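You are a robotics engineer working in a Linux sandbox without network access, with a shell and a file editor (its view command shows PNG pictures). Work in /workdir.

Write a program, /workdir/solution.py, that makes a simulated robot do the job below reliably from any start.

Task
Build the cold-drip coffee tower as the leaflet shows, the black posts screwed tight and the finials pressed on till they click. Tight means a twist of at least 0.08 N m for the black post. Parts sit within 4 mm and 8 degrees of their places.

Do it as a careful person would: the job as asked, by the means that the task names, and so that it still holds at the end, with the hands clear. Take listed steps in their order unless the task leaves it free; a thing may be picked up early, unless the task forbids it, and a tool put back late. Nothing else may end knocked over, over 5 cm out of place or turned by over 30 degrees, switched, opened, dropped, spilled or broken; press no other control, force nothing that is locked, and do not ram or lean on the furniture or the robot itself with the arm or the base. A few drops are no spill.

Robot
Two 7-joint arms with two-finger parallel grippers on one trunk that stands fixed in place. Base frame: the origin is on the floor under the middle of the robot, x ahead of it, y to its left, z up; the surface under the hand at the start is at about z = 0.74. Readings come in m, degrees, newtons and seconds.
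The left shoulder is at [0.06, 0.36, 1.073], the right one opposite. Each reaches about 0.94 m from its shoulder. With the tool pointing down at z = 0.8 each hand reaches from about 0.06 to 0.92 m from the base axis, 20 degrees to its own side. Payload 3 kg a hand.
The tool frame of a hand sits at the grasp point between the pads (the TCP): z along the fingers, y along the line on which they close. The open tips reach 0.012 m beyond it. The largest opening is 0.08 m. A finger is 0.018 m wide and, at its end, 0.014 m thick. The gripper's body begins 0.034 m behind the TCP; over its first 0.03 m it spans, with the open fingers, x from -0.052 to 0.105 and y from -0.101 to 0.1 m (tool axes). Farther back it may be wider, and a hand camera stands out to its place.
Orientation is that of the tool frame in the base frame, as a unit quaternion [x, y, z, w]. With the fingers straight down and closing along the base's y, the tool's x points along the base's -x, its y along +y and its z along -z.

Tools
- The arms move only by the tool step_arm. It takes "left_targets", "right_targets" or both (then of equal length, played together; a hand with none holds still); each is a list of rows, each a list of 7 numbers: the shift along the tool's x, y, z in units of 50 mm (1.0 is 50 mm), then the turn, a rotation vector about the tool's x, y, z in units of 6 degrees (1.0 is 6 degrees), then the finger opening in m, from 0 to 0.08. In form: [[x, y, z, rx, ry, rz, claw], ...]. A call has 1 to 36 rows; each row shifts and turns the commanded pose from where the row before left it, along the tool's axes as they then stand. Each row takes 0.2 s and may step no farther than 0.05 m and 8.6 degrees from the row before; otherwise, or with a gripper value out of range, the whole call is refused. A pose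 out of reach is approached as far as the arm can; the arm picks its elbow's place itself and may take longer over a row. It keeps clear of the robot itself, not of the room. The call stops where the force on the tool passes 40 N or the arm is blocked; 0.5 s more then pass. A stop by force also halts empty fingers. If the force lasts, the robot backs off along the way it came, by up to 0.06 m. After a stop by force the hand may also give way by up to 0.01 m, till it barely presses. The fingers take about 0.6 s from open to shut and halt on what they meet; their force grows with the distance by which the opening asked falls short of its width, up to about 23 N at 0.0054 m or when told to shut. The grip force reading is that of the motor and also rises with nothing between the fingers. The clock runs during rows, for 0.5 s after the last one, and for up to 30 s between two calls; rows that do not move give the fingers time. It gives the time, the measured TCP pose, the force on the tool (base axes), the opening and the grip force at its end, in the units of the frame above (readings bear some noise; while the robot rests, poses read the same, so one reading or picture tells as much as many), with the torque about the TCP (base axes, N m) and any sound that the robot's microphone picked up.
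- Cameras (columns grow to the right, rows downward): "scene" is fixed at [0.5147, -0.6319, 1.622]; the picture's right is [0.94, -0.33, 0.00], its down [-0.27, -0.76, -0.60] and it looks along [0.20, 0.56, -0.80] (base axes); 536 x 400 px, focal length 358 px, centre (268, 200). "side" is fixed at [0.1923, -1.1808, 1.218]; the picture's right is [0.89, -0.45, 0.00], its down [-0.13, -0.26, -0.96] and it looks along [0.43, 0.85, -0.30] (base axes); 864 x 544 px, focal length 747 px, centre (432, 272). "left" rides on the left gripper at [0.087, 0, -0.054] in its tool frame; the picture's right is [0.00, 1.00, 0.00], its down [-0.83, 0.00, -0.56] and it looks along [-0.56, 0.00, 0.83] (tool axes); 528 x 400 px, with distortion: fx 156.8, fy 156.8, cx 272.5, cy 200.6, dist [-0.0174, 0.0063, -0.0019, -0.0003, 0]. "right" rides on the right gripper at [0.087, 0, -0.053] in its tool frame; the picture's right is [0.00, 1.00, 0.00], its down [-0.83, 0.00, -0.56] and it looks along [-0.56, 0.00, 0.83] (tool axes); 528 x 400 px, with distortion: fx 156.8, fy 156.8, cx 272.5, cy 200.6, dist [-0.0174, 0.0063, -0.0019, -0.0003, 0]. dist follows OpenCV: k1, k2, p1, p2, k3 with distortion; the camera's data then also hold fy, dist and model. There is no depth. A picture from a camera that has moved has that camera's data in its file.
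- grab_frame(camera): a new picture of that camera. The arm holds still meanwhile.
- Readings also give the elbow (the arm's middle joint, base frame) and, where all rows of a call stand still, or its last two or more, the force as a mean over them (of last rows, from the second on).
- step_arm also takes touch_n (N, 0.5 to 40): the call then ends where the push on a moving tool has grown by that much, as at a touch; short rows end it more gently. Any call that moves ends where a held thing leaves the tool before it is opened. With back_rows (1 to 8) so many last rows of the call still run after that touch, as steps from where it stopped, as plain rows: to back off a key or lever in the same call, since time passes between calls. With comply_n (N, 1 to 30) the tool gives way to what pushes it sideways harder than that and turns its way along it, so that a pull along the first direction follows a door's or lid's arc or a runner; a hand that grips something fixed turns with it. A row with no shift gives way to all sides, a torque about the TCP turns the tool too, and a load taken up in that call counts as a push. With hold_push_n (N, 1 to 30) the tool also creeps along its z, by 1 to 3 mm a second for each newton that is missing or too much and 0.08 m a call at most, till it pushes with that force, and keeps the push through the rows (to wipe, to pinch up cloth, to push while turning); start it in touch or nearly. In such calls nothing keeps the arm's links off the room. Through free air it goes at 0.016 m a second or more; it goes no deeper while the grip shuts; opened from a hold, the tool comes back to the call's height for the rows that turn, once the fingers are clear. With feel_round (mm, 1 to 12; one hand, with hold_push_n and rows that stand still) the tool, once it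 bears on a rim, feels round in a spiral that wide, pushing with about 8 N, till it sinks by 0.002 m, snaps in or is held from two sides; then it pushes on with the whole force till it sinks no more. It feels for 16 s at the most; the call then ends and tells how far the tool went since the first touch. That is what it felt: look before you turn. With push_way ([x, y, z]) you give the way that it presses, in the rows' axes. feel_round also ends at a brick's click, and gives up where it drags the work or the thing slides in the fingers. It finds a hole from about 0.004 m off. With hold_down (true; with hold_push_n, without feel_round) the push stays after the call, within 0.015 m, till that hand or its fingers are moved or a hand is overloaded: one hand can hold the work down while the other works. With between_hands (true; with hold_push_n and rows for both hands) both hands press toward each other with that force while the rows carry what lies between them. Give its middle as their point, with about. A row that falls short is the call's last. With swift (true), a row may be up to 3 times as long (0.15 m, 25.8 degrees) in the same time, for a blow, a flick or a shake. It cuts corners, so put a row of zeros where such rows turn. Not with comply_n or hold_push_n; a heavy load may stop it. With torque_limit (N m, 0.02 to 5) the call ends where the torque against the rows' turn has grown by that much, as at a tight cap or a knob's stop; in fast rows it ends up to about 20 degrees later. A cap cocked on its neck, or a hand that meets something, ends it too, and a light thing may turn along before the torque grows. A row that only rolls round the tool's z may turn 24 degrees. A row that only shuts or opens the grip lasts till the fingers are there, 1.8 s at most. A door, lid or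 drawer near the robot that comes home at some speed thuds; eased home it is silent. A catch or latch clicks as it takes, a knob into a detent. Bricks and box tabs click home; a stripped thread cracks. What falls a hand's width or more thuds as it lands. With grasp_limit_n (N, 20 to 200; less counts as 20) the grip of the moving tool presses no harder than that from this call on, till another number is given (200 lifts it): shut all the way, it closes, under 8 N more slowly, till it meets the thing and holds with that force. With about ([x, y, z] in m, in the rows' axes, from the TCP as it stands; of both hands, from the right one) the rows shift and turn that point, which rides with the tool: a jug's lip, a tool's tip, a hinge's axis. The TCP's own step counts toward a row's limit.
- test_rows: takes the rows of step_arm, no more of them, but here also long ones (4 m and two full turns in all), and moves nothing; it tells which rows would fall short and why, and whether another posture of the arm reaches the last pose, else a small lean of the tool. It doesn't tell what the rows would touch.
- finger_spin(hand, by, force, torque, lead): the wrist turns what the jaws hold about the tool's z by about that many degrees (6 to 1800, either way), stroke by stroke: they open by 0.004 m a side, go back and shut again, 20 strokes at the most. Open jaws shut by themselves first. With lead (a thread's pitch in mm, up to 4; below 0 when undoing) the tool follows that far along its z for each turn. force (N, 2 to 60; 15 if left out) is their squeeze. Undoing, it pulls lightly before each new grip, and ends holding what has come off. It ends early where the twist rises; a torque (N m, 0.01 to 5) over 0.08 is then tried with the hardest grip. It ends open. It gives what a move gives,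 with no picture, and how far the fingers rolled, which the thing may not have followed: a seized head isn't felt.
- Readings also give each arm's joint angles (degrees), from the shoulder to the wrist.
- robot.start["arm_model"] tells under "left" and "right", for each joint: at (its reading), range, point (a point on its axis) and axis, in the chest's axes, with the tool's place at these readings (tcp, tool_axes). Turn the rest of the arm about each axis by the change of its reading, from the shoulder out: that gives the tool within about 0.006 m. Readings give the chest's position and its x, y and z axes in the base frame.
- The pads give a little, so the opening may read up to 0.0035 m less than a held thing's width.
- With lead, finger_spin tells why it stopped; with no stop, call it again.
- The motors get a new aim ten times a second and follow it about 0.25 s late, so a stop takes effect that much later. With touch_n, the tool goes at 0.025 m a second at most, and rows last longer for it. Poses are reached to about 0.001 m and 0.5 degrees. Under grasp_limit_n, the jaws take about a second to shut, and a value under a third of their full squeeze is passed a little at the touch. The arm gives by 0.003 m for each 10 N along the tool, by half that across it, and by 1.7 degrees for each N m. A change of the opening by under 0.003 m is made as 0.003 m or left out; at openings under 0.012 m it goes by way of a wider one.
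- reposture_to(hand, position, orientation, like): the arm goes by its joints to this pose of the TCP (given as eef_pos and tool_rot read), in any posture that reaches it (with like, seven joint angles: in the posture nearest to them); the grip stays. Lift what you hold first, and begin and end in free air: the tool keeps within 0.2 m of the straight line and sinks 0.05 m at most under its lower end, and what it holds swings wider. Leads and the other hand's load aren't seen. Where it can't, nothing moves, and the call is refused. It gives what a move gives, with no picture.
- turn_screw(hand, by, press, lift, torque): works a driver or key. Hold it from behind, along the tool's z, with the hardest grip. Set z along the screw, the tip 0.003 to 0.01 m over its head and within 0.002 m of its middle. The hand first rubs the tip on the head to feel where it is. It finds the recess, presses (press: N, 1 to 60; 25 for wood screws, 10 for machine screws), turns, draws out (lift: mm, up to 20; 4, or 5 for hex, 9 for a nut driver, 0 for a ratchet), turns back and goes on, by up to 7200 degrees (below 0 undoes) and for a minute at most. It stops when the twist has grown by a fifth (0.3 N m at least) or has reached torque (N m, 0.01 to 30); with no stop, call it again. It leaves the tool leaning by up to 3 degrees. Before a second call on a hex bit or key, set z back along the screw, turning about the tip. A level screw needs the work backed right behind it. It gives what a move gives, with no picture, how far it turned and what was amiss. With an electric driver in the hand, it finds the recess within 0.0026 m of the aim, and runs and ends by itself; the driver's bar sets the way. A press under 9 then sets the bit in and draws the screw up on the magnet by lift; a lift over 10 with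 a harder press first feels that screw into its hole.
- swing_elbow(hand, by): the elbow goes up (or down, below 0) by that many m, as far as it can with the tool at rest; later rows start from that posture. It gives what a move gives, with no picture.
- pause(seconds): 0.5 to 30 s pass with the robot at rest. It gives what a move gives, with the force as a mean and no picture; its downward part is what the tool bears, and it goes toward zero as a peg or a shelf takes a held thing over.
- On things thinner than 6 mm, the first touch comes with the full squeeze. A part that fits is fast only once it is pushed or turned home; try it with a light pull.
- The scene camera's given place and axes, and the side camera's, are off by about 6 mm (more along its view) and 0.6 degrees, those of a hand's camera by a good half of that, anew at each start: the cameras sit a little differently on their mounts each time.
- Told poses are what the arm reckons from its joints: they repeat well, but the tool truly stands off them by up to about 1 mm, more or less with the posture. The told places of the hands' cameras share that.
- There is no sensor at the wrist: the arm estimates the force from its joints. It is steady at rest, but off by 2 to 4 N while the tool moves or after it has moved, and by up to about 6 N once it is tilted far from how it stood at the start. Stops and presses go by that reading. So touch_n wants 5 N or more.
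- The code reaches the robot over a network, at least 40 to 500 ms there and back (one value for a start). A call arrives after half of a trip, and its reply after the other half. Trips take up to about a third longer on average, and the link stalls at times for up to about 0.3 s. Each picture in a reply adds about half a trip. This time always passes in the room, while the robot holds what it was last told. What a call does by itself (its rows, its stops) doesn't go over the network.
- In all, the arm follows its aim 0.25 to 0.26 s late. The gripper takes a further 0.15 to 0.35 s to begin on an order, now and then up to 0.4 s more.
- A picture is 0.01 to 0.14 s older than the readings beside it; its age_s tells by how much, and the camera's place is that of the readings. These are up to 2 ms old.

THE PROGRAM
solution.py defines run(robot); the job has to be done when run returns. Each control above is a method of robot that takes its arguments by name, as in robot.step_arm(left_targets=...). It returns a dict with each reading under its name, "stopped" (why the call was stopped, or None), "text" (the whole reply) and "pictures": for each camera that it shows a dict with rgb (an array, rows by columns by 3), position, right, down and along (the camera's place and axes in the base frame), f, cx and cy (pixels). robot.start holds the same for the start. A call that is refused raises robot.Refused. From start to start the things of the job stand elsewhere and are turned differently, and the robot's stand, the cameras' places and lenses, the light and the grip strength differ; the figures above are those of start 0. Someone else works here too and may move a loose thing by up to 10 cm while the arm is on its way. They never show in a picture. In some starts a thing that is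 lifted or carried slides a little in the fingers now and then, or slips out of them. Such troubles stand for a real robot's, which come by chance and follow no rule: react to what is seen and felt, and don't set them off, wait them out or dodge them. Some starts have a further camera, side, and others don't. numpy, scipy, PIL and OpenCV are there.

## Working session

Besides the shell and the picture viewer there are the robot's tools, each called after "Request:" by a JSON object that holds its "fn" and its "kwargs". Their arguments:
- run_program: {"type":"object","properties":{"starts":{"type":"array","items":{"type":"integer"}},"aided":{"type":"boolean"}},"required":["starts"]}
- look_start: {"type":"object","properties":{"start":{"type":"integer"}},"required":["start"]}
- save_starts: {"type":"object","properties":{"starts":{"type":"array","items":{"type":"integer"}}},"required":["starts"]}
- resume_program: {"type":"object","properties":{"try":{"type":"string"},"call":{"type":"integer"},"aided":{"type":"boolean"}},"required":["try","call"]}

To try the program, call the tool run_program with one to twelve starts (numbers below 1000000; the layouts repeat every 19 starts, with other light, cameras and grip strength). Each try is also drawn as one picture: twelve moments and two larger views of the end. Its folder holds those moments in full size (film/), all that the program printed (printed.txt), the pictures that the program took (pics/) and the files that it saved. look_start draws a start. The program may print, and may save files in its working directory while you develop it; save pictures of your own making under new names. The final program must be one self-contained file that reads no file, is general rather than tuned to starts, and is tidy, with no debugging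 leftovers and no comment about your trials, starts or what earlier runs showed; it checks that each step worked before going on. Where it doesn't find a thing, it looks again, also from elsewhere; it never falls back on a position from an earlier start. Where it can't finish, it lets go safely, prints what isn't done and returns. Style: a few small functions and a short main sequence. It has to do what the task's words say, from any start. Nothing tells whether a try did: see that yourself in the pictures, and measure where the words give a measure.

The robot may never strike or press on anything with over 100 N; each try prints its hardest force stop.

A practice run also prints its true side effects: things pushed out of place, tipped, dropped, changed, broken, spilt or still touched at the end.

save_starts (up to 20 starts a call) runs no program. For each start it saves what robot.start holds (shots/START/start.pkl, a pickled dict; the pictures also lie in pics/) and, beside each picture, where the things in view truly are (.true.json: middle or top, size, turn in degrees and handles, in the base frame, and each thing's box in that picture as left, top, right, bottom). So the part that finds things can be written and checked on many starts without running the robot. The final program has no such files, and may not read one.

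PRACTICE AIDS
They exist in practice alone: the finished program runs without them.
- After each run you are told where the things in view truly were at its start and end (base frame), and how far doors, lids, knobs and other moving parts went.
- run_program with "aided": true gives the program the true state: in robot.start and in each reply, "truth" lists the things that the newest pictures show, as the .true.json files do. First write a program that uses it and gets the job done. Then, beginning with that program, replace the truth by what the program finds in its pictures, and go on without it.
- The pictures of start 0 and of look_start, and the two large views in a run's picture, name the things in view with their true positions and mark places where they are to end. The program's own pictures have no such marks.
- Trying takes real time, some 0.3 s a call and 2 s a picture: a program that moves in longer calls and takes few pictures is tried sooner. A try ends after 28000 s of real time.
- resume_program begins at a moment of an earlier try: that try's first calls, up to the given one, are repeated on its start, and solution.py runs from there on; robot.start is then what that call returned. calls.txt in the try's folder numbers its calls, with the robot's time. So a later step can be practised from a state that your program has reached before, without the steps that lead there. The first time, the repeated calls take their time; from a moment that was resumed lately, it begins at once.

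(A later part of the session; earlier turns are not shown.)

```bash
            pose = hand.drawn_in(hand.facing(at_height(point, height), twist) @ Pose([back, 0, 0]))
            pose = Pose(at_height(pose.p, max(height, passing_height(hand, pose, room.columns, 0.022))), pose.R)
            pose = hand.drawn_in(pose)
            eye = pose.apply([0.087, 0, -0.054])
            options.append((awkwardness(hand, pose, room) / 30 + np.linalg.norm(eye - point)
                            + abs(twist - sector.mean()) / 2000, pose))
        travel(bench, hand, min(options, key=lambda option: option[0])[1])
        views.append(hand.look())
    return views


def find_tower(bench, near):
    """Finds the base, with what stands on it, after it has been moved."""
    views = look_round(bench, near, max(0.92, bench.room().columns[:, 3].max() + 0.03), 2)
    if bench.built:
        poses = [upright(near, bench.base.pose.yaw + yaw) for yaw in range(-60, 60, 6)]
    else:
        poses = search(Map(views, near - 0.25, near + 0.25), 'base', 1, [], bench.edges) or [bench.base.pose]
    result = locate(bench.tower(), poses, grid(0.12 * bool(bench.built), 0.003), views, [0.003, 0.003, 0, 0, 0, 3])
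    note('found', 'base', result, bench.base.pose)
    if result.support < CLEARLY:
        raise Trouble('the base is not to be seen')
    bench.base.pose = result.pose


def on_tower(bench, views, reach):
    """The best fit for the next step's part on or about its seat, in the base's axes."""
    kind, seat = STEPS[len(bench.built)]
    shape = Group([(SHAPES[kind], seat)], bench.tower().members)
    shifts = np.vstack([grid(reach, 0.002) + UP * z for z in np.arange(0, min(GRIPS[kind].entry, reach) + MM, 0.003)])
    result = locate(shape, [bench.base.pose], shifts, views, [0.002, 0.002, 0.001, 0, 0, 0])
    return result._replace(pose=result.pose @ seat)


def find_part(bench, kind, near):
    """Looks for a part round a place, and then all over the table."""
    stations = [np.array([bench.edges[0] + x, y, TABLE]) for x in (0.1, 0.32) for y in np.arange(-0.55, 0.4, 0.23)]
    for centre in [at_height(near, TABLE)] + sorted(stations, key=lambda station: gap(station, near)):
        views = look_round(bench, centre, 0.96, 3)
        if kind == STEPS[len(bench.built)][0] and gap(centre, bench.base.pose.p) < 0.1:
            result = on_tower(bench, views, 0.025)
            if result.support > 0.5:
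                return bench.parts.append(Part(kind, result.pose))
        masked = [copy.deepcopy(view) for view in views]
        for view, (other, pose) in itertools.product(masked, bench.things()):
            if other not in THREEFOLD or kind in ('lid', 'shelf') or pose.p[2] > TABLE + 0.05:
                view.cover(hulls_of(other, pose))
        chart = Map(masked, centre - 0.25, centre + 0.25)
        for guess in search_fallen(chart, kind, bench.things(), bench.edges, views)[:2]:
            note('guess', kind, guess, guess.pose)
            if guess.support > 0.35:
                place = middle(kind, guess.pose)
                close = look_round(bench, place, top_of(kind, guess.pose) + 0.07, 2)
                result = any_pose(kind, place, close, 0.024 if kind in RACKED else 0.012,
                                  (-12, -6, 0, 6, 12) if kind in RACKED else (0,))
                note('found', kind, result, guess.pose)
                if result.support > CLEARLY:
                    return bench.parts.append(Part(kind, result.pose))
    raise Stuck(f'the {kind} is not to be found')


# ---------------------------------------------------------------- taking and setting down

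def look_at(hand, kind, pose, reach):
    """Fits a part that rests near this pose."""
    spins = (0,) if standing(pose) else (-8, -4, 0, 4, 8)
    pivot = Pose(middle(kind, pose))
    poses = [upright(pivot.p, spin) @ pivot.inverse() @ pose for spin in spins]
    play = [0.003, 0.003, 0, 0, 0, 3 * (kind in THREEFOLD or not standing(pose))]
    return locate(shape_of(kind, pose), poses, grid(reach, reach / 10), [hand.look()], play)


def take(bench, part, plan):
    """Looks at a part from close by and grips it."""
    hand, width = plan.hand, GRIPS[part.kind].width
    over = UP * (top_of(part.kind, part.pose) - plan.take.p[2])
    hand.claw = OPEN
    travel(bench, hand, hand.drawn_in(plan.take.shifted(over + UP * 0.035)))
    result = look_at(hand, part.kind, part.pose, 0.015)
    note('take', part.kind, result, part.pose)
    if result.support < CLEARLY - 0.07 * (not standing(part.pose)):
        bench.lose(part, 'is not where it was')
    tool, part.pose = result.pose @ part.pose.inverse() @ plan.take, result.pose
    hand.claw = min(OPEN, width + (0.012 if part.kind == 'base' else 0.018))
    hand.go(tool.shifted(over + UP * 0.019))
    if not hand.move(tool, step=0.005, touch_n=10) or hand.pose.p[2] < tool.p[2] + 0.002:
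        hand.grip(0)
    if abs(hand.opening - width) > 0.003:
        hand.failed.append(tool)
        hand.grip(width + 0.018)
        hand.move(tool.shifted(over + UP * 0.025), step=0.02)
        bench.lose(part, 'has not come between the fingers')


def carry(bench, part, plan, lift):
    """Takes a part to a little over where the plan puts it."""
    hand = plan.hand
    take(bench, part, plan)
    result = look_at(hand, part.kind, part.pose, 0.004)
    note('gripped', part.kind, result, part.pose)
    pose = result.pose if result.support > 0.35 else part.pose
    hand.load = Load(part.kind, hand.pose.inverse() @ pose, hand.pose, standing(part.pose))
    bench.parts.remove(part)
    travel(bench, hand, hand.drawn_in(plan.put.shifted(UP * lift + 0.012 * heading(plan.put.yaw))))


def look_at_load(hand):
    """Measures how far the held part has slid or swung, and gives the view with it masked out."""
    load, view = hand.load, hand.look()
    pivot = upright(hand.pose.p, hand.pose.yaw)
    swings = (0,) if load.stood else range(-45, 46, 3)
    poses = [pivot @ leaning([0, 0, 0], 0, swing) @ pivot.inverse() @ hand.pose @ load.pose for swing in swings]
    shifts = np.outer(np.arange(-0.014, 0.0011, 0.001), UP)
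    play = [0.0005 if load.stood else 0.002, 0.0007, 0.002, 0.3, 0.7 if load.stood else 2, load.kind == 'shelf']
    result = locate(shape_of(load.kind, hand.load.pose if not load.stood else Pose([0, 0, 0])), poses, shifts, [view],
                    play, pivot)
    note('held', load.kind, result, hand.pose @ load.pose)
    if result.support > 0.3:
        load.pose = hand.pose.inverse() @ result.pose
    view.cover(hulls_of(load.kind, hand.pose @ load.pose))
    return view


def tool_for(hand, target):
    """The tool pose nearest to the present one that sets the held part down at the target."""
    held = hand.pose @ hand.load.pose
    if hand.load.kind == 'shelf':
        return upright(target.p, held.yaw - wrap(held.yaw - target.yaw, 120)) @ hand.load.pose.inverse()
    righting = Rotation.align_vectors([target.R[:, 2]], [held.R[:, 2]])[0].as_matrix()
    return Pose(target.p, righting @ held.R) @ hand.load.pose.inverse()


def lower(hand, tool, entry):
    """Feels its way down from entry over the tool pose, and tells how far over it the hand stopped."""
    hand.go(tool.shifted(UP * (entry + 0.005)), step=0.02)
    hand.move(tool.shifted(-UP * 0.005), step=0.0025, touch_n=8)
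    hand.check_load()
    return hand.pose.p[2] - tool.p[2]


def let_go(hand):
    load, hand.load = hand.load, None
    hand.grip(GRIPS[load.kind].width + (0.005 if load.kind == 'filter' else 0.012))
    hand.rise(max(0, top_of(load.kind, hand.pose @ load.pose) - hand.pose.p[2]) + 0.035)


def put_back(bench, hand):
    """Returns what the hand still holds to where it was taken. Either way it has to be looked for."""
    taken = hand.load.taken
    hand.grip(0)
    if hand.opening > 0.003:
        if gap(hand.pose.p, taken.p) > 0.003:
            travel(bench, hand, taken.shifted(UP * 0.035))
        hand.move(taken.shifted(-UP * 0.002), step=0.004, touch_n=8)
    bench.lost.append((hand.load.kind, hand.pose.p))
    let_go(hand)


# ---------------------------------------------------------------- making room

def free_spots(bench, part, keep_clear):
    """Places from which a part's hand can later take it straight from above, with their costs, the best first."""
    shape, shoulder = SHAPES[part.kind], bench.hand_for(part.kind).shoulder
    radius = shape.radius if standing(part.pose) else max(shape.radius, shape.height / 2)
    room, (front, right, _) = bench.room([part]), bench.edges
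    spots = at_height(middle(part.kind, part.pose), TABLE) + grid(0.6, 0.02)
    x, y, _ = spots.T
    free, span = beside(spots, room.columns).min(1) - radius, distances(spots, shoulder, shoulder)
    tower = keep_clear[1] if keep_clear else bench.base.pose.p
    shadow = np.array([distances(tower[None], shoulder, spot)[0] for spot in spots])
    costs = (distances(spots, part.pose.p, part.pose.p) + 10 * (0.06 - free).clip(0) + 20 * (0.19 - shadow).clip(0)
             + 2 * (span - 0.65).clip(0) + 10 * (front + radius + 0.05 - x).clip(0))
    usable = ((front + radius + 0.01 < x) & (x < front + 0.42 - radius) & (right + 0.04 < y - radius)
              & (y + radius < room.left - 0.1) & (0.35 < span) & (span < 0.77) & (free > 0.01))
    if keep_clear:
        usable &= distances(spots, *keep_clear) > DISC.radius + 0.018 + radius
    best = []
    for index in np.flatnonzero(usable)[np.argsort(costs[usable])]:
        if len(best) < 6 and all(gap(spots[index], spot) > 0.05 for _, spot in best):
            best.append((costs[index], spots[index]))
    return best


def better_poses(bench, part, spot):
    """How a part could be set down on a spot, with a cost for each way that leaves it lying."""
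    kind, toward_hand = part.kind, bench.hand_for(part.kind).azimuth(spot) + 180
    if standing(part.pose):
        return [(0, upright(spot, part.pose.yaw))]
    if part.pose.lean > 150:
        return [(0, resting(kind, spot, toward_hand, 115))]
    lying = (7, resting(kind, spot, toward_hand, LYING[kind]))
    return [lying] if kind == 'needle' else [lying, (0, resting(kind, spot, 0, RIGHTING.get(kind, 0)))]


def move_aside(bench, part, keep_clear=()):
    """Sets a part down on a better spot, off the stretch keep_clear, and upright if that can be done."""
    room, kind = bench.room([part]), part.kind
    if kind not in LYING and not standing(part.pose):
        raise Stuck(f'the {kind} lies upside down')
    plans = [(plan_carry(hand, part, target, room), cost + extra, target)
             for cost, spot in free_spots(bench, part, keep_clear)
             for extra, target in better_poses(bench, part, spot) for hand in bench.hands]
    plan, _, target = min(plans, key=lambda entry: entry[0].cost + entry[1], default=(NO_PLAN, 0, None))
    note('aside', kind, plan)
    if plan.cost > BLOCKED + 5:
        raise Stuck(f'there is no way to move the {kind}')
    hand, target = plan.hand, plan.put @ plan.take.inverse() @ part.pose
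    carry(bench, part, plan, 0.02 if standing(part.pose) else 0.04)
    for _ in range(3):
        look_at_load(hand)
        tool = tool_for(hand, target)
        if (tool.inverse() @ hand.pose).lean < 3:
            break
        hand.go(hand.drawn_in(tool.shifted(UP * 0.04)))
    height = lower(hand, tool, 0.01)
    note('down', kind, hand, height)
    part.pose = hand.pose @ hand.load.pose
    part.pose = upright(at_height(part.pose.p, TABLE), part.pose.yaw) if standing(target) else part.pose
    bench.parts.append(part)
    let_go(hand)
    if abs(height) > 0.005 or target.lean > LYING.get(kind, 0) + 5:
        bench.lose(part, 'has to be looked at anew')


def within_reach(bench):
    """Whether the left hand can screw on all posts, and the right hand fill the tower."""
    studs = [bench.base.pose.apply(POST_CIRCLE * heading(corner)) for corner in CORNERS]
    return (max(gap(stud, bench.left.shoulder) for stud in studs) < 0.795
            and gap(bench.base.pose.p, bench.right.shoulder) < 0.78)


def in_the_way(bench, site):
    """The parts that the base would meet on its way to the site."""
    def meets(part):
        columns = np.array(columns_of(part.kind, part.pose) + [(*part.pose.p[:2], 0.03, 0)] * (part.kind in RACKED))
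        return np.min(distances(columns, bench.base.pose.p, site) - columns[:, 2]) < DISC.radius + 0.015
    return list(filter(meets, bench.parts))


def choose_site(bench):
    """The nearest place for the base within both hands' reach, with few and movable things in the way."""
    here = bench.base.pose.p

    def cost(site):
        return (gap(site, here) + 0.01 * sum(gap(part.pose.p, site) < 0.15 for part in bench.parts)
                + sum(9 if part.kind in RACKED else 0.04 for part in in_the_way(bench, site)))
    sites = [site for site in here + grid(0.24, 0.01) if 0.66 < gap(site, bench.left.shoulder) < 0.725
             and gap(site, bench.right.shoulder) < 0.76 and site[0] > bench.edges[0] + 0.11]
    for site in sorted(sites, key=cost):
        if all(part.kind not in RACKED and free_spots(bench, part, (here, site)) for part in in_the_way(bench, site)):
            return site
    raise Stuck('there is no room to bring the base within reach')


def slide_base(bench, site):
    """Draws the base to the site by a stud, if possible by one that leads the way."""
    base = bench.base
    shift, room, plans = site - base.pose.p, bench.room([base]), []
    for hand, corner, yaw in itertools.product(bench.hands, CORNERS, range(0, 360, 15)):
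        arm = base.pose.R @ heading(corner)
        ends = [tool_pose(base.pose.p + POST_CIRCLE * arm + UP * GRIPS['base'].height + way, yaw) for way in (0, shift)]
        if all(hand.reaches(end) for end in ends):
            cost = max(awkwardness(hand, ends[0].shifted(share * shift), room) for share in (0, 0.33, 0.67, 1))
            plans.append(Plan(cost + 20 * (np.linalg.norm(shift) - arm @ shift), hand, *ends))
    if not plans:
        raise Stuck('the base is out of reach')
    plan = min(plans, key=lambda plan: plan.cost)
    note('slide', 'base', plan)
    take(bench, base, plan)
    start = plan.hand.pose
    plan.hand.move(start.shifted(shift), step=0.005, touch_n=20)
    note('slid', 'base', plan.hand, 0)
    base.pose = base.pose.shifted(at_height(plan.hand.pose.p - start.p, 0))
    plan.hand.grip(0.018)
    plan.hand.rise(0.04)
    find_tower(bench, base.pose.p)


def bring_base_near(bench):
    for _ in range(8):
        if within_reach(bench):
            return
        site = choose_site(bench)
        blocking = in_the_way(bench, site)
        if blocking:
            move_aside(bench, max(blocking, key=lambda part: SHAPES[part.kind].height), (bench.base.pose.p, site))
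        else:
            slide_base(bench, site)
    raise Stuck('the base does not get within reach')


def room_at(bench, number, part):
    """What will stand round the part at a later step."""
    done = {kind for kind, _ in STEPS[:number]} - {kind for kind, _ in STEPS[number:]}
    return bench.room([part] + [other for other in bench.parts if other.kind in done], STEPS[:number])


def plan_step(bench, part, number):
    kind, seat = STEPS[number]
    if standing(part.pose):
        pitches = PITCHES[:1 if kind in UPRIGHT_ONLY else 4]
    else:
        pitches = PITCHES if kind == 'needle' else ()
    return plan_carry(bench.hand_for(kind), part, bench.base.pose @ seat, room_at(bench, number, part),
                      GRIPS[kind].entry, pitches)


def assign(bench, kind, now):
    """Which of the like parts serves best for which of the steps to come: (step, part, plan) for each."""
    numbers = [number for number in range(now, len(STEPS)) if STEPS[number][0] == kind]
    plans = {(number, part): plan_step(bench, part, number) for number in numbers for part in bench.of_kind(kind)}
    pairs = min((list(zip(numbers, order)) for order in itertools.permutations(bench.of_kind(kind))),
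                key=lambda pairs: sum(min(plans[pair].cost, 99) * 0.9 ** rank for rank, pair in enumerate(pairs)))
    return [(*pair, plans[pair]) for pair in pairs]


def taking_cost(bench, part, number):
    room = room_at(bench, number, part)
    return min(plan_carry(hand, part, None, room).cost for hand in bench.hands)


def schedule_moves(bench):
    """Marks the parts that had better be moved before the growing tower gets in their way."""
    for kind in set(dict(STEPS)) - set(RACKED):
        for turn_comes, part, plan in assign(bench, kind, 0):
            if plan.cost > FAIR:
                costs = [taking_cost(bench, part, number) for number in range(turn_comes + 1)]
                if min(costs) < plan.cost - 2:
                    part.move_before = max(number for number, cost in enumerate(costs) if cost < min(costs) + 0.2)


def neighbours_in_the_way(bench, part):
    """The fewest standing parts that have to go before a hand can get at this one."""
    movable = [other for other in bench.parts if other is not part and other.kind != 'needle' and standing(other.pose)]
    fixed, opening, options = above_floor(bench.room([part] + movable), part), GRIPS[part.kind].width + 0.018, []
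    alone = {other: fixed._replace(columns=np.array(columns_of(other.kind, other.pose))) for other in movable}
    for hand, pitch in itertools.product(bench.hands, PITCHES[::2]):
        for tool in (tool for _, takes in holds(part, pitch) for tool in takes[::2]):
            if hand.reaches(tool) and awkwardness(hand, tool, fixed, opening) < FAIR:
                options.append([other for other in movable if clearance(hand, tool, alone[other], opening) < 0.004])
    return min(options, key=len, default=[])


def make_ready(bench, number):
    """Moves and rights parts till this step's part can be fetched, and gives the part and the plan for it."""
    kind = STEPS[number][0]
    for part in [part for part in bench.parts if part.move_before == number]:
        part.move_before = -1
        move_aside(bench, part)
    if not bench.of_kind(kind):
        find_part(bench, kind, bench.base.pose.p)
    for _ in range(10):
        _, part, plan = assign(bench, kind, number)[0]
        note('plan', kind, plan)
        if plan.cost < FAIR + 2 * (not standing(part.pose)):
            break
        taking = taking_cost(bench, part, number)
        if taking > 9 and (blocking := neighbours_in_the_way(bench, part)):
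            move_aside(bench, min(blocking, key=lambda other: taking_cost(bench, other, number)),
                       (part.pose.p, top_end(part)))
        elif not standing(part.pose) or taking < plan.cost - 2 and not part.moved and kind not in RACKED:
            part.moved = standing(part.pose)
            move_aside(bench, part)
        else:
            break
    if plan.cost > BLOCKED:
        raise Stuck(f'there is no safe way to fetch the {kind}')
    return part, plan


def top_end(part):
    return part.pose.apply(UP * SHAPES[part.kind].height)


# ---------------------------------------------------------------- building

SEARCH = np.array([(0, 0), (0, 0), (-1.8, 0), (1.8, 0), (0, 1.8), (0, -1.8), (-3.5, 0), (3.5, 0)]) * MM


def follow_tower(bench, view):
    """Measures where the tower stands, as this view's hand sees it."""
    result = locate(bench.tower(), [bench.base.pose], grid(0.009, 0.0015), [view], [0.003, 0.003, 0, 0, 0, 3])
    note('tower', 'base', result, bench.base.pose)
    if result.support < 0.3:
        bench.lose(bench.base, 'is not where it was')
    bench.base.pose = result.pose


def seat_part(bench, hand, seat):
    """Lowers the held part onto its seat. Where it catches, looks again and tries a little to each side."""
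    grip = GRIPS[hand.load.kind]
    for x, y in SEARCH:
        follow_tower(bench, look_at_load(hand))
        tool = tool_for(hand, bench.base.pose @ seat)
        height = lower(hand, tool.shifted(turn(UP * tool.yaw) @ [x, y, 0]), grip.entry)
        note('down', hand.load.kind, hand, height)
        if height < min((grip.rest + grip.entry) / 2 + 0.0005, grip.rest + 0.004):
            return
        over = tool.shifted(UP * (grip.entry + 0.012))
        hand.go(Pose(at_height(hand.pose.p, over.p[2]), tool.R), over.shifted(0.012 * heading(tool.yaw)), step=0.006)
    raise Trouble(f'the {hand.load.kind} does not go into its place')


def screw_tight(bench, hand, seat):
    """Turns a post that rests on its stud till the twist rises, with the fingers along it."""
    if hand.pose.lean < 178:
        post = hand.load
        let_go(hand)
        hand.go(tool_pose(seat.apply(UP * 0.15), hand.pose.yaw))
        hand.move(tool_pose(seat.apply(UP * 0.104), hand.pose.yaw), step=0.005, touch_n=10)
        hand.grip(0)
        hand.load = post
    for _ in range(4):
        if hand.read(bench.robot.finger_spin(hand=hand.side, by=1800, force=20, torque=0.12, lead=1)):
            note('spun', hand.reply['text'][:300])
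            return
    raise Stuck('the black post does not get tight')


def check_in_place(bench, hand):
    """Looks whether the part just released sits on its seat, from other sides too where there is doubt."""
    kind, seat = STEPS[len(bench.built)]
    hand.grip(OPEN)
    views = [hand.look()]
    for _ in range(2):
        follow_tower(bench, views[-1])
        target = bench.base.pose @ seat
        result = on_tower(bench, views, 0.006)
        note('check', kind, result, target)
        if result.support > 0.35 and np.linalg.norm(result.pose.p - target.p) < 0.004:
            return
        views = look_round(bench, target.p, top_of(kind, target) + 0.05, 2)
    bench.lose(Part(kind, target), 'is not in its place')


def press_finial(hand, top):
    """Presses with the shut fingertips till the finial clicks."""
    tool = Pose(top - 0.012 * hand.pose.R[:, 2], hand.pose.R)
    hand.grip(0)
    for force in (24, 30, 36):
        hand.go(tool.shifted(UP * 0.006))
        hand.move(tool.shifted(-UP * 0.012), step=0.001, touch_n=force)
        note('pressed', hand.heard, hand, hand.pose.p[2] - tool.p[2])
        if 'snap' in hand.heard:
            return hand.rise(0.03)
    raise Stuck('the finial does not click')


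def install(bench, number):
    """One step of the leaflet."""
    kind, seat = STEPS[number]
    part, plan = make_ready(bench, number)
    hand = plan.hand
    carry(bench, part, plan, GRIPS[kind].entry + 0.012)
    hand.heard = ''
    seat_part(bench, hand, seat)
    if kind == 'black post':
        screw_tight(bench, hand, bench.base.pose @ seat)
    let_go(hand)
    check_in_place(bench, hand)
    if kind == 'finial':
        press_finial(hand, (bench.base.pose @ seat).apply(UP * (SHAPES[kind].height + GRIPS[kind].rest)))
    bench.built.append((kind, seat))


def recover(bench):
    """Frees the hands and finds again whatever has been lost."""
    for hand in bench.hands:
        if hand.load:
            put_back(bench, hand)
    while bench.lost:
        kind, near = bench.lost[0]
        find_tower(bench, near) if kind == 'base' else find_part(bench, kind, near)
        bench.lost.pop(0)


def persist(bench, action, *arguments):
    for _ in range(8):
        try:
            recover(bench)
            return action(bench, *arguments)
        except Trouble as trouble:
            print(f'Trying again: {trouble}.')
    raise Stuck('the same step keeps going wrong')


def run(robot):
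    bench = Bench(robot)
    persist(bench, survey)
    note('survey', '', bench)
    persist(bench, bring_base_near)
    schedule_moves(bench)
    for number in range(len(STEPS)):
        persist(bench, install, number)
    for hand in bench.hands:
        park(bench, hand)
E
python - <<'E'
s=open('/workdir/src/a_head.py').read()
s=s.replace("import itertools\n","import copy\nimport itertools\n"); open('/workdir/src/a_head.py','w').write(s)
s=open('/workdir/src/f_plan.py').read()
s=s.replace("    move_before: int = -1\n","    move_before: int = -1\n    moved: bool = False\n"); open('/workdir/src/f_plan.py','w').write(s)
s=open('/workdir/src/zdev.py').read()
s=s.replace("tool_yaw(p.take)","p.take.yaw").replace("wrap(tool_yaw(p.put))","p.put.yaw").replace("p.hand.side,","p.hand and p.hand.side,").replace("'yaw %.0f'%p.take.yaw","'yaw %.0f pitch %.0f'%(p.take.yaw,180-p.take.lean)")
s=s.replace("""    t=min(c,key=lambda t:np.linalg.norm(tpose(t).p-pose.p)); q=tpose(t)
""","""    t=min(c,key=lambda t:np.linalg.norm(t['centre']-middle(kind,pose))); q=tpose(t)
    if t['tilt']>5 or pose.lean>5:
        e=middle(kind,pose)-t['centre']
        return 'miderr %s lean %.0f true %s'%(e*1e3,pose.lean,t['tilt']) if np.linalg.norm(e)<.06 else 'lean %.0f'%pose.lean
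""")
s=s.replace("""        d=a[1].inverse()@a[0].pose
        print(h,'pic',len(REC['pics'])-1,'sup %.2f'%a[0].support,'moved',d.p*1e3,turn_of(d.R),""","""        d=a[1].inverse()@a[0].pose; REC['fits'].append((len(REC['pics'])-1,tag,kind,(a[1].p,a[1].R),(a[0].pose.p,a[0].pose.R),a[0].support))
        print(h,'pic',len(REC['pics'])-1,'sup %.2f'%a[0].support,'moved',(a[0].pose.p-a[1].p)*1e3,turn_of(d.R),""")
old=s[s.index('_fit=fit'):s.index('_view=View')]
s=s.replace(old,'')
s=s.replace("if name=='grab_frame':","if name=='grab_frame':\n                s.clock=s.clock")
open('/workdir/src/zdev.py','w').write(s)
E
sh build.sh; wc -l sol.py
```

```text
1634 sol.py
```

```bash
cd /workdir && ls && wc -l src/*.py && cat build.sh && cat src/a_head.py src/b_shapes.py
```

```text
build.sh
dv.py
f1.txt
f2.txt
fake.py
fx.pkl
lib0.py
mont.py
mos.py
pics
plot.py
rect.py
runs
shots
sm.py
sol.py
solution.py
src
src_v1
start0
t1.py
t10.py
t11.py
t12.py
t13.py
t14.py
t2.py
t3.py
t4.py
t5.py
t6.py
t7.py
t8.py
t9.py
truth.py
  105 src/a_head.py
  206 src/b_shapes.py
  175 src/c_vision.py
  168 src/d_search.py
  154 src/e_hand.py
  204 src/f_plan.py
  622 src/g_job.py
   37 src/xexp1.py
   45 src/xexp2.py
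   64 src/zdev.py
 1780 total
cd /workdir; cat src/[a-z]_*.py > sol.py; cat sol.py src/zdev.py > solution.py; python -m pyflakes sol.py 2>/dev/null | grep -v "'note'"; python -c "import solution"
"""Builds the cold-drip coffee tower with two arms and their hand cameras.

Parts are found by their outlines and colours, and measured by fitting their known shapes to the
edges in close pictures. Each part is looked at before it is gripped, in the hand, and in its place.
Lengths are in metres and angles in degrees, except for the shapes, which are drawn in millimetres.
"""
import copy
import itertools
import math
from collections import namedtuple
from dataclasses import dataclass
from functools import cached_property

import cv2
import numpy as np
from scipy import ndimage, signal
from scipy.spatial.transform import Rotation

MM = 0.001
UP = np.array([0.0, 0.0, 1.0])
TABLE = 0.74


# ---------------------------------------------------------------- geometry

def turn(vector):
    """The rotation matrix of a rotation vector given in degrees."""
    return Rotation.from_rotvec(np.radians(vector)).as_matrix()


def turn_of(matrix):
    return np.degrees(Rotation.from_matrix(matrix).as_rotvec())


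def unit(vector):
    return vector / np.linalg.norm(vector)


def heading(angle):
    return np.array([math.cos(math.radians(angle)), math.sin(math.radians(angle)), 0.0])


def bearing(vector):
    return math.degrees(math.atan2(vector[1], vector[0]))


def wrap(angle, period=360.0):
    return (angle + period / 2) % period - period / 2


def gap(a, b):
    """The horizontal distance of two points."""
    return math.hypot(a[0] - b[0], a[1] - b[1])


def at_height(point, z):
    return np.array([point[0], point[1], z])


class Pose:
    """A place p and a rotation R; a @ b is b, given in a's axes, as seen from outside."""

    def __init__(self, p, R=None):
        self.p = np.array(p, float)
        self.R = np.eye(3) if R is None else np.array(R, float)

    def __matmul__(self, other):
        return Pose(self.p + self.R @ other.p, self.R @ other.R)

    def inverse(self):
        return Pose(-self.R.T @ self.p, self.R.T)

    def apply(self, points):
        return np.asarray(points) @ self.R.T + self.p

    def shifted(self, by):
        return Pose(self.p + by, self.R)

    def nudged(self, change):
        """Shifted by change[:3] and turned by change[3:], both in its own axes."""
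        return self @ Pose(change[:3], turn(change[3:]))

    @property
    def yaw(self):
        return wrap(bearing(self.R[:, 1]) - 90)

    @property
    def lean(self):
        return math.degrees(math.acos(np.clip(self.R[2, 2], -1, 1)))


def upright(p, yaw=0.0):
    return Pose(p, turn(UP * yaw))


def leaning(p, yaw, lean):
    """A pose whose z axis leans along yaw."""
    return Pose(p, turn(UP * yaw) @ turn([0, lean, 0]))


def grid(reach, step):
    """Level shifts within a square, the shortest first."""
    span = np.arange(-round(reach / step), round(reach / step) + 1) * step
    shifts = np.array([(x, y, 0.0) for x in span for y in span])
    return shifts[np.argsort(np.linalg.norm(shifts, axis=1), kind='stable')]


# ---------------------------------------------------------------- shapes
# A shape yields the points of its outline and their tangents as seen from an eye, in its own axes:
# the origin is in the middle of its underside, and z points up.

POST_CIRCLE = 0.064
CORNERS = (0, 120, 240)
Outline = namedtuple('Outline', 'points tangents dark_line')


def joined(outlines):
    return Outline(*(np.concatenate(column) for column in zip(*outlines)))


def circle(radius, z, dark_line=False):
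    angle = np.linspace(0, 2 * np.pi, int(np.clip(radius * 2600, 20, 120)), endpoint=False)
    c, s = np.cos(angle), np.sin(angle)
    return Outline(np.c_[radius * c, radius * s, 0 * c + z], np.c_[-s, c, 0 * c],
                   np.full(len(c), dark_line))


def chosen(outline, keep):
    return Outline(*(column[keep] for column in outline))


class Turned:
    """A solid of revolution: its profile (radius, height) from the bottom up, and its visible rings."""

    def __init__(self, profile, rings=(), glass=False):
        self.profile = np.array(profile, float) * MM
        self.rings = np.array(rings, float).reshape(-1, 2) * MM
        self.glass = glass
        self.radius, self.height = self.profile.max(0)

    def outline(self, eye):
        rings = [circle(r, z, self.glass) for r, z in self.rings]
        if self.glass:
            return joined(rings)
        whole = joined(rings + self.silhouette(eye))
        return chosen(whole, ~self.hides(whole.points, eye))

    def silhouette(self, eye):
        corners = np.vstack([[0, self.profile[0, 1]], self.profile, [0, self.height]])
        sides = np.diff(corners, axis=0)
        normals = sides[:, ::-1] * [1, -1] / np.linalg.norm(sides, axis=1, keepdims=True)
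        pieces = []
        for (r, z), below, above in zip(self.profile, normals, normals[1:]):
            if below[0] * above[1] > below[1] * above[0]:
                rim = circle(r, z)
                sight = np.c_[rim.points[:, :2] @ eye[:2] / r - r, eye[2] - rim.points[:, 2]]
                pieces.append(chosen(rim, (sight @ below) * (sight @ above) < 0))
        for start, side, (out, up) in zip(corners, sides, normals):
            count = int(np.linalg.norm(side) / 0.002)
            cosine = (start[0] - up * (eye[2] - start[1]) / out) / math.hypot(*eye[:2]) if out > 0.1 else 9
            if count and abs(cosine) < 1:
                run = start + np.outer((np.arange(count) + 0.5) / count, side)
                for sign in (-1, 1):
                    way = heading(bearing(eye) + sign * math.degrees(math.acos(cosine)))
                    pieces.append(Outline(np.outer(run[:, 0], way) + np.outer(run[:, 1], UP),
                                          np.tile(side[0] * way + side[1] * UP, (count, 1)),
                                          np.zeros(count, bool)))
        return pieces

    def hides(self, points, eye):
        """Which of the points the solid covers."""
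        hidden = np.zeros(len(points), bool)
        ray = eye - points
        nearest = -np.sum(points[:, :2] * ray[:, :2], 1) / (np.sum(ray[:, :2] ** 2, 1) + 1e-12)
        rise = np.where(np.abs(ray[:, 2]) < 1e-9, 1e-9, ray[:, 2])
        for (r0, z0), (r1, z1) in zip(self.profile, self.profile[1:]):
            if z1 - z0 > MM:
                ends = (np.array([[z0 + 0.0003], [z1 - 0.0003]]) - points[:, 2]) / rise
                first, last = np.maximum(ends.min(0), 0), np.minimum(ends.max(0), 1)
                spot = points + np.clip(nearest, first, last)[:, None] * ray
                hidden |= (first < last) & (np.hypot(spot[:, 0], spot[:, 1]) < min(r0, r1) - 0.0003)
        return hidden

    def hulls(self):
        """Point sets whose convex hulls cover the solid."""
        rims = [circle(r, z).points for r, z in self.profile]
        return [np.vstack(pair) for pair in zip(rims, rims[1:])]


class Shelf:
    """A ring with three arms, each with a hole at its end."""
    glass = False
    radius, height, hub, bore, arm, eyelet = 0.0768, 0.010, 0.040, 0.0248, 0.0126, 0.005

    def __init__(self):
        ring = circle(self.hub, 0)
        angles = np.degrees(np.arctan2(ring.points[:, 1], ring.points[:, 0]))
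        edges = [chosen(ring, np.abs(wrap(angles, 120)) > 33)]
        end = circle(self.arm, 0)
        arm = [chosen(end, end.points[:, 0] > 0)]
        for sign in (-1, 1):
            run = np.arange(-0.016, 0, 0.002)
            arm.append(Outline(np.c_[run, 0 * run + sign * self.arm, 0 * run],
                               np.tile([-sign, 0.0, 0.0], (len(run), 1)), np.zeros(len(run), bool)))
        holes = [circle(self.bore, self.height)]
        for corner in CORNERS:
            place = upright(POST_CIRCLE * heading(corner), corner)
            edges.append(moved(joined(arm), place))
            holes.append(moved(circle(self.eyelet, self.height), place))
        self.edge, self.holes = joined(edges), joined(holes)

    def outline(self, eye):
        outward = np.cross(self.edge.tangents, UP)
        far = np.sum(outward * (eye - self.edge.points), 1) < 0
        points = self.edge.points + np.outer(far, UP) * self.height
        return joined([self.edge._replace(points=points), self.holes])

    def hides(self, points, eye):
        share = (self.height / 2 - points[:, 2]) / (eye[2] - points[:, 2])
        spot = points + share[:, None] * (eye - points)
        radius = np.hypot(spot[:, 0], spot[:, 1])
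        aside = radius * np.abs(np.sin(np.radians(wrap(np.degrees(np.arctan2(spot[:, 1], spot[:, 0])), 120))))
        solid = (radius < self.hub + 0.004) | (aside < self.arm + 0.003) & (radius < self.radius + 0.003)
        return (share > 0) & solid

    def hulls(self):
        feet = [circle(self.hub, 0).points]
        for corner in CORNERS:
            end = circle(self.arm, 0).points
            feet.append(np.vstack([end, end + POST_CIRCLE * heading(corner)]))
        return [np.vstack([foot, foot + UP * self.height]) for foot in feet]


class Group:
    """Shapes at fixed poses to each other, and others that only cover them."""
    glass = False

    def __init__(self, members, covers=()):
        self.members, self.covers = members, list(covers)
        self.height = max(pose.p[2] + shape.height for shape, pose in members)

    def outline(self, eye):
        outlines = [moved(shape.outline(pose.inverse().apply(eye)), pose) for shape, pose in self.members]
        whole = joined(outlines)
        owner = np.repeat(np.arange(len(outlines)), [len(outline.points) for outline in outlines])
        seen = np.ones(len(owner), bool)
        for number, (shape, pose) in enumerate(self.members + self.covers):
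            if not shape.glass:
                back = pose.inverse()
                seen &= (owner == number) | ~shape.hides(back.apply(whole.points), back.apply(eye))
        return chosen(whole, seen)


def moved(outline, pose):
    return Outline(pose.apply(outline.points), outline.tangents @ pose.R.T, outline.dark_line)


def on_corners(shape, z):
    return [(shape, Pose(POST_CIRCLE * heading(corner) + UP * z)) for corner in CORNERS]


DISC = Turned([(84, 0), (84, 18), (82, 20)])
STUD = Turned([(2.7, 0), (2.7, 11), (1.8, 12)])
STUDS = Group(on_corners(STUD, DISC.height))
SHAPES = {
    'base': Group([(DISC, Pose([0, 0, 0]))] + STUDS.members),
    'shelf': Shelf(),
    'black post': Turned([(7.9, 0), (7.9, 104), (4.1, 104), (4.1, 126.7), (2.8, 128)]),
    'brass post': Turned([(7.9, 0), (7.9, 86), (4, 86), (4, 104.8), (2.8, 106)]),
    'finial': Turned([(9.7, 0), (9.7, 16), (5, 20), (2, 21)]),
    'filter': Turned([(20, 0), (20, 6), (2.4, 6), (2.4, 37.5), (6, 37.5), (6, 49)]),
    'sprinkler': Turned([(24.5, 0), (24.5, 6), (28.6, 6), (28.6, 15)], rings=[(23.8, 15)]),
    'lid': Turned([(21, 0), (21, 6), (28, 6), (28, 15), (27, 16)], rings=[(4.5, 15)]),
    'needle': Turned([(1, 0), (3.8, 12), (3.8, 107), (9, 107), (9, 123)]),
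    'carafe': Turned([(38, 0), (38, 54), (24, 70), (24, 88)], rings=[(22.8, 88.7), (37.2, 53.7)], glass=True),
    'cup': Turned([(24.2, 0), (24.2, 14), (29, 14), (29, 60)], rings=[(27.8, 60.6)], glass=True),
    'flask': Turned([(24.2, 0), (24.2, 14), (36, 14), (36, 71), (26, 80), (26, 96)],
                    rings=[(24.8, 96.7), (35, 71.2)], glass=True),
}
FALLEN = dict(SHAPES, **{kind: Turned(shape.profile / MM, shape.profile[[0, -1]] / MM)
                         for kind, shape in SHAPES.items() if shape.glass})
LYING = {'black post': 90, 'brass post': 90, 'finial': 90, 'carafe': 90, 'cup': 90, 'flask': 90,
         'filter': 108, 'needle': 86}
THREEFOLD = ('base', 'shelf')


def standing(pose):
    return pose.lean < 35


def shape_of(kind, pose):
    """Standing glass shows by its rims, and fallen glass by its walls."""
    return (SHAPES if standing(pose) else FALLEN)[kind]


def middle(kind, pose):
    return pose.apply(UP * SHAPES[kind].height / 2)


def hulls_of(kind, pose):
    return [pose.apply(hull) for hull in (DISC if kind == 'base' else SHAPES[kind]).hulls()]


def underside(kind, pose):
    return np.vstack(hulls_of(kind, pose))[:, 2].min()


def resting(kind, place, yaw, lean):
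    """The pose in which a part touches the level of this place, with its middle over it."""
    pose = leaning([0, 0, 0], yaw, lean)
    return pose.shifted(place - at_height(middle(kind, pose), underside(kind, pose)))
```

```bash
cd /workdir && cat src/c_vision.py
```

```text
# ---------------------------------------------------------------- pictures and fitting

Fit = namedtuple('Fit', 'pose support camera')


def sample(image, uv):
    flat = uv.reshape(-1, uv.shape[-2], 2).astype(np.float32)
    values = cv2.remap(image, flat, None, cv2.INTER_LINEAR, borderMode=cv2.BORDER_REPLICATE)
    return values.reshape(uv.shape[:-1] + image.shape[2:])


def told_camera(picture):
    return Pose(picture['position'], np.array([picture['right'], picture['down'], picture['along']]).T)


def finger_hulls(opening):
    """Point sets, in the tool's axes, that enclose the fingers."""
    hulls = []
    for side in (-1, 1):
        for levels in (((0.0125, 0.0095, 0, 0.014), (-0.010, 0.0100, 0, 0.016)),
                       ((-0.010, 0.0100, 0, 0.016), (-0.045, 0.0125, 0, 0.028))):
            hulls.append(np.array([(x, side * (opening / 2 + y), z) for z, half, *span in levels
                                   for x in (-half, half) for y in span]))
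    return hulls


class View:
    """A hand camera's picture, balanced so that the table is grey, with the gripper masked out."""

    def __init__(self, picture, mount, tool, opening):
        self.picture, self.camera, self.tool = picture, told_camera(picture) @ mount, tool
        rgb = picture['rgb'].astype(np.float32)
        self.free = np.zeros(rgb.shape[:2], np.uint8)
        self.free[2:int(0.8 * len(rgb)), 2:-2] = 1
        self.cover([tool.apply(hull) for hull in finger_hulls(opening)])
        pixels = rgb[::3, ::3][self.free[::3, ::3] > 0]
        light = pixels.mean(1)
        plain = pixels[(light > np.percentile(light, 50)) & (np.ptp(pixels, axis=1) < 0.25 * light)]
        self.rgb = rgb / np.median(plain if len(plain) > 200 else pixels, 0).clip(20)
        red, green, blue = cv2.split(self.rgb ** 2)
        self.tones = cv2.merge([(red + green + blue) / 3, 1.3 * (red - blue), 1.3 * (green - blue)])

    @cached_property
    def grain(self):
        """The direction of the edges at each pixel, as a vector at twice the angle."""
        smooth = cv2.GaussianBlur(self.tones, (0, 0), 0.7)
        slope = cv2.Sobel(smooth, -1, 1, 0, scale=1 / 8) + 1j * cv2.Sobel(smooth, -1, 0, 1, scale=1 / 8)
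        level = np.sqrt(cv2.GaussianBlur(self.tones[..., 0], (0, 0), 2.5) + 0.003)
        doubled = np.sum(slope ** 2, 2) / (np.sum(np.abs(slope) ** 2, 2) + (0.05 * level * (level + 0.12)) ** 2)
        return cv2.GaussianBlur(cv2.merge([doubled.real, doubled.imag]), (0, 0), 0.6) * self.free[..., None]

    def cover(self, hulls):
        """Masks what lies behind the convex hulls of these point sets."""
        for hull in hulls:
            corners = cv2.convexHull(np.round(self.project(hull).clip(-5000, 5000)).astype(np.int32))
            cv2.fillConvexPoly(self.free, corners, 0)
            cv2.polylines(self.free, [corners], True, 0, 3)

    def project(self, points, camera=None):
        camera, lens = camera or self.camera, self.picture
        local = (points - camera.p) @ camera.R
        depth = np.maximum(local[..., 2], 1e-3)
        x, y = (local[..., 0] / depth).clip(-4, 4), (local[..., 1] / depth).clip(-4, 4)
        k1, k2, p1, p2, k3 = lens.get('dist', np.zeros(5))
        r = np.minimum(x * x + y * y, 5)
        gain = 1 + r * (k1 + r * (k2 + r * k3))
        u = x * gain + 2 * p1 * x * y + p2 * (r + 2 * x * x)
        v = y * gain + 2 * p2 * x * y + p1 * (r + 2 * y * y)
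        return np.stack([u * lens['f'] + lens['cx'], v * lens.get('fy', lens['f']) + lens['cy']], -1)

    def sees(self, uv):
        u = np.clip(uv[..., 0] + 0.5, 0, self.free.shape[1] - 1).astype(int)
        v = np.clip(uv[..., 1] + 0.5, 0, self.free.shape[0] - 1).astype(int)
        return self.free[v, u] > 0

    def edges(self, uv, normals, dark_line, reach):
        """For each point, the offset along its normal of the best edge within reach, and its strength."""
        steps = np.arange(-reach - 2.5, reach + 2.6, 0.5)
        across = uv[:, None] + steps[:, None] * normals[:, None]
        along = (normals[:, ::-1] * [1, -1])[:, None]
        tones = sum(sample(self.tones, across + shift * along) for shift in (-1, 0, 1)) / 3
        slope = np.linalg.norm(ndimage.gaussian_filter1d(tones, 1.4, axis=1, order=1), axis=2) * 2
        trough = ndimage.gaussian_filter1d(tones[..., 0], 2.2, axis=1, order=2) * 8
        level = np.sqrt(ndimage.gaussian_filter1d(tones[..., 0], 5, axis=1) + 0.003)
        level *= 2 * (level + 0.12)
        strength = np.where(dark_line[:, None], trough, slope)
        left, middle, right = strength[:, :-2], strength[:, 1:-1], strength[:, 2:]
        peaks = (middle >= left) & (middle > right) & (np.abs(steps[1:-1]) <= reach)
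        contrast = np.where(peaks & self.sees(across[:, 1:-1]), middle / level[:, 1:-1], 0).clip(0)
        best = np.argmax(np.sqrt(contrast) * np.exp(-0.7 * (steps[1:-1] / reach) ** 2), 1)
        pick = np.arange(len(uv)), best
        bend = np.minimum(left[pick] - 2 * middle[pick] + right[pick], -1e-9)
        return steps[1:-1][best] + np.clip(0.25 * (left[pick] - right[pick]) / bend, -0.5, 0.5), contrast[pick]


Trace = namedtuple('Trace', 'points uv normals dark_line say')


def trace(shape, pose, view, camera):
    """The outline's points that the camera sees. say weighs them so that all directions count alike."""
    outline = shape.outline(pose.inverse().apply(camera.p))
    uv = view.project(pose.apply(outline.points), camera)
    seen = view.sees(uv)
    outline, uv = chosen(outline, seen), uv[seen]
    normals = (view.project(pose.apply(outline.points + 1e-4 * outline.tangents), camera) - uv)[:, ::-1] * [1, -1]
    normals /= np.linalg.norm(normals, axis=1, keepdims=True) + 1e-12
    say = np.sum(normals @ np.linalg.inv(normals.T @ normals + np.eye(2)) * normals, 1)
    return Trace(outline.points, uv, normals, outline.dark_line, say * len(uv) / (say.sum() + 1e-9))


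def fit(shape, pose, views, play, reaches=(3, 2, 2), pivot=None, camera_play=np.zeros(6)):
    """Moves a shape onto its edges in the views.

    play tells how far the pose may be off, along and about the level axes of a pivot (0 locks an axis),
    and camera_play the same for the camera's mount. support is the share of the outline that was found.
    """
    pivot = pivot or upright(pose.apply(UP * shape.height / 2), pose.yaw)
    on_pivot, scale = pivot.inverse() @ pose, np.r_[play, camera_play]
    loose = np.flatnonzero(scale)
    state, support = np.zeros(len(loose)), 0.0

    def placed(values):
        change = np.zeros(12)
        change[loose] = values * scale[loose]
        return pivot.nudged(change[:6]) @ on_pivot, Pose([0, 0, 0]).nudged(change[6:])

    def misses(values, traces):
        now, mount = placed(values)
        return np.concatenate([np.sum((view.project(now.apply(t.points), view.camera @ mount) - t.uv) * t.normals, 1)
                               for view, t in traces])

    for reach in reaches:
        now, mount = placed(state)
        traces = [(view, t) for view in views if len((t := trace(shape, now, view, view.camera @ mount)).uv) > 9]
        if not traces:
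            return Fit(now, 0.0, mount)
        offset, contrast = np.hstack([view.edges(t.uv, t.normals, t.dark_line, reach) for view, t in traces])
        weight = np.clip((contrast - 0.02) / 0.06, 0, 1)
        slope = np.array([misses(state + 1e-3 * axis, traces) / 1e-3 for axis in np.eye(len(loose))])
        slope, step = slope.reshape(len(loose), len(offset)).T, np.zeros(len(loose))
        for tolerance in np.geomspace(reach, 0.2 * reach, 6):
            trust = weight / (1 + ((slope @ step - offset) / tolerance) ** 2) ** 2
            step = np.linalg.solve(slope.T * trust @ slope + np.eye(len(loose)), slope.T * trust @ offset - state)
        state = state + step
        support = np.average(weight * np.exp(-0.5 * ((slope @ step - offset) / 0.7) ** 2),
                             weights=np.concatenate([t.say for _, t in traces]))
    now, mount = placed(state)
    return Fit(now, float(support), mount)


def scan(shape, pose, views, shifts):
    """For each shift of the pose, how well the outline runs along edges in the views."""
    total, count = np.zeros(len(shifts)), 1
    for view in views:
        whole = trace(shape, pose, view, view.camera)
        points, _, normals, _, say = (column[::1 + len(column) // 120] for column in whole)
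        if len(points):
            grain = sample(view.grain, view.project(pose.apply(points) + shifts[:, None]))
            doubled = say * (normals @ [1, 1j]) ** 2
            total += grain[..., 0] @ doubled.real + grain[..., 1] @ doubled.imag
            count += say.sum()
    return total / count


def locate(shape, poses, shifts, views, play, pivot=None):
    """The best of a few fits that begin at the likeliest of these poses and shifts."""
    scores = np.array([scan(shape, pose, views, shifts) for pose in poses])
    results = []
    for _ in range(3):
        which, where = np.unravel_index(np.argmax(scores), scores.shape)
        results.append(fit(shape, poses[which].shifted(shifts[where]), views, play, pivot=pivot))
        scores[which, np.linalg.norm(shifts - shifts[where], axis=1) < 0.003] = -1
    return max(results, key=lambda result: result.support)
```

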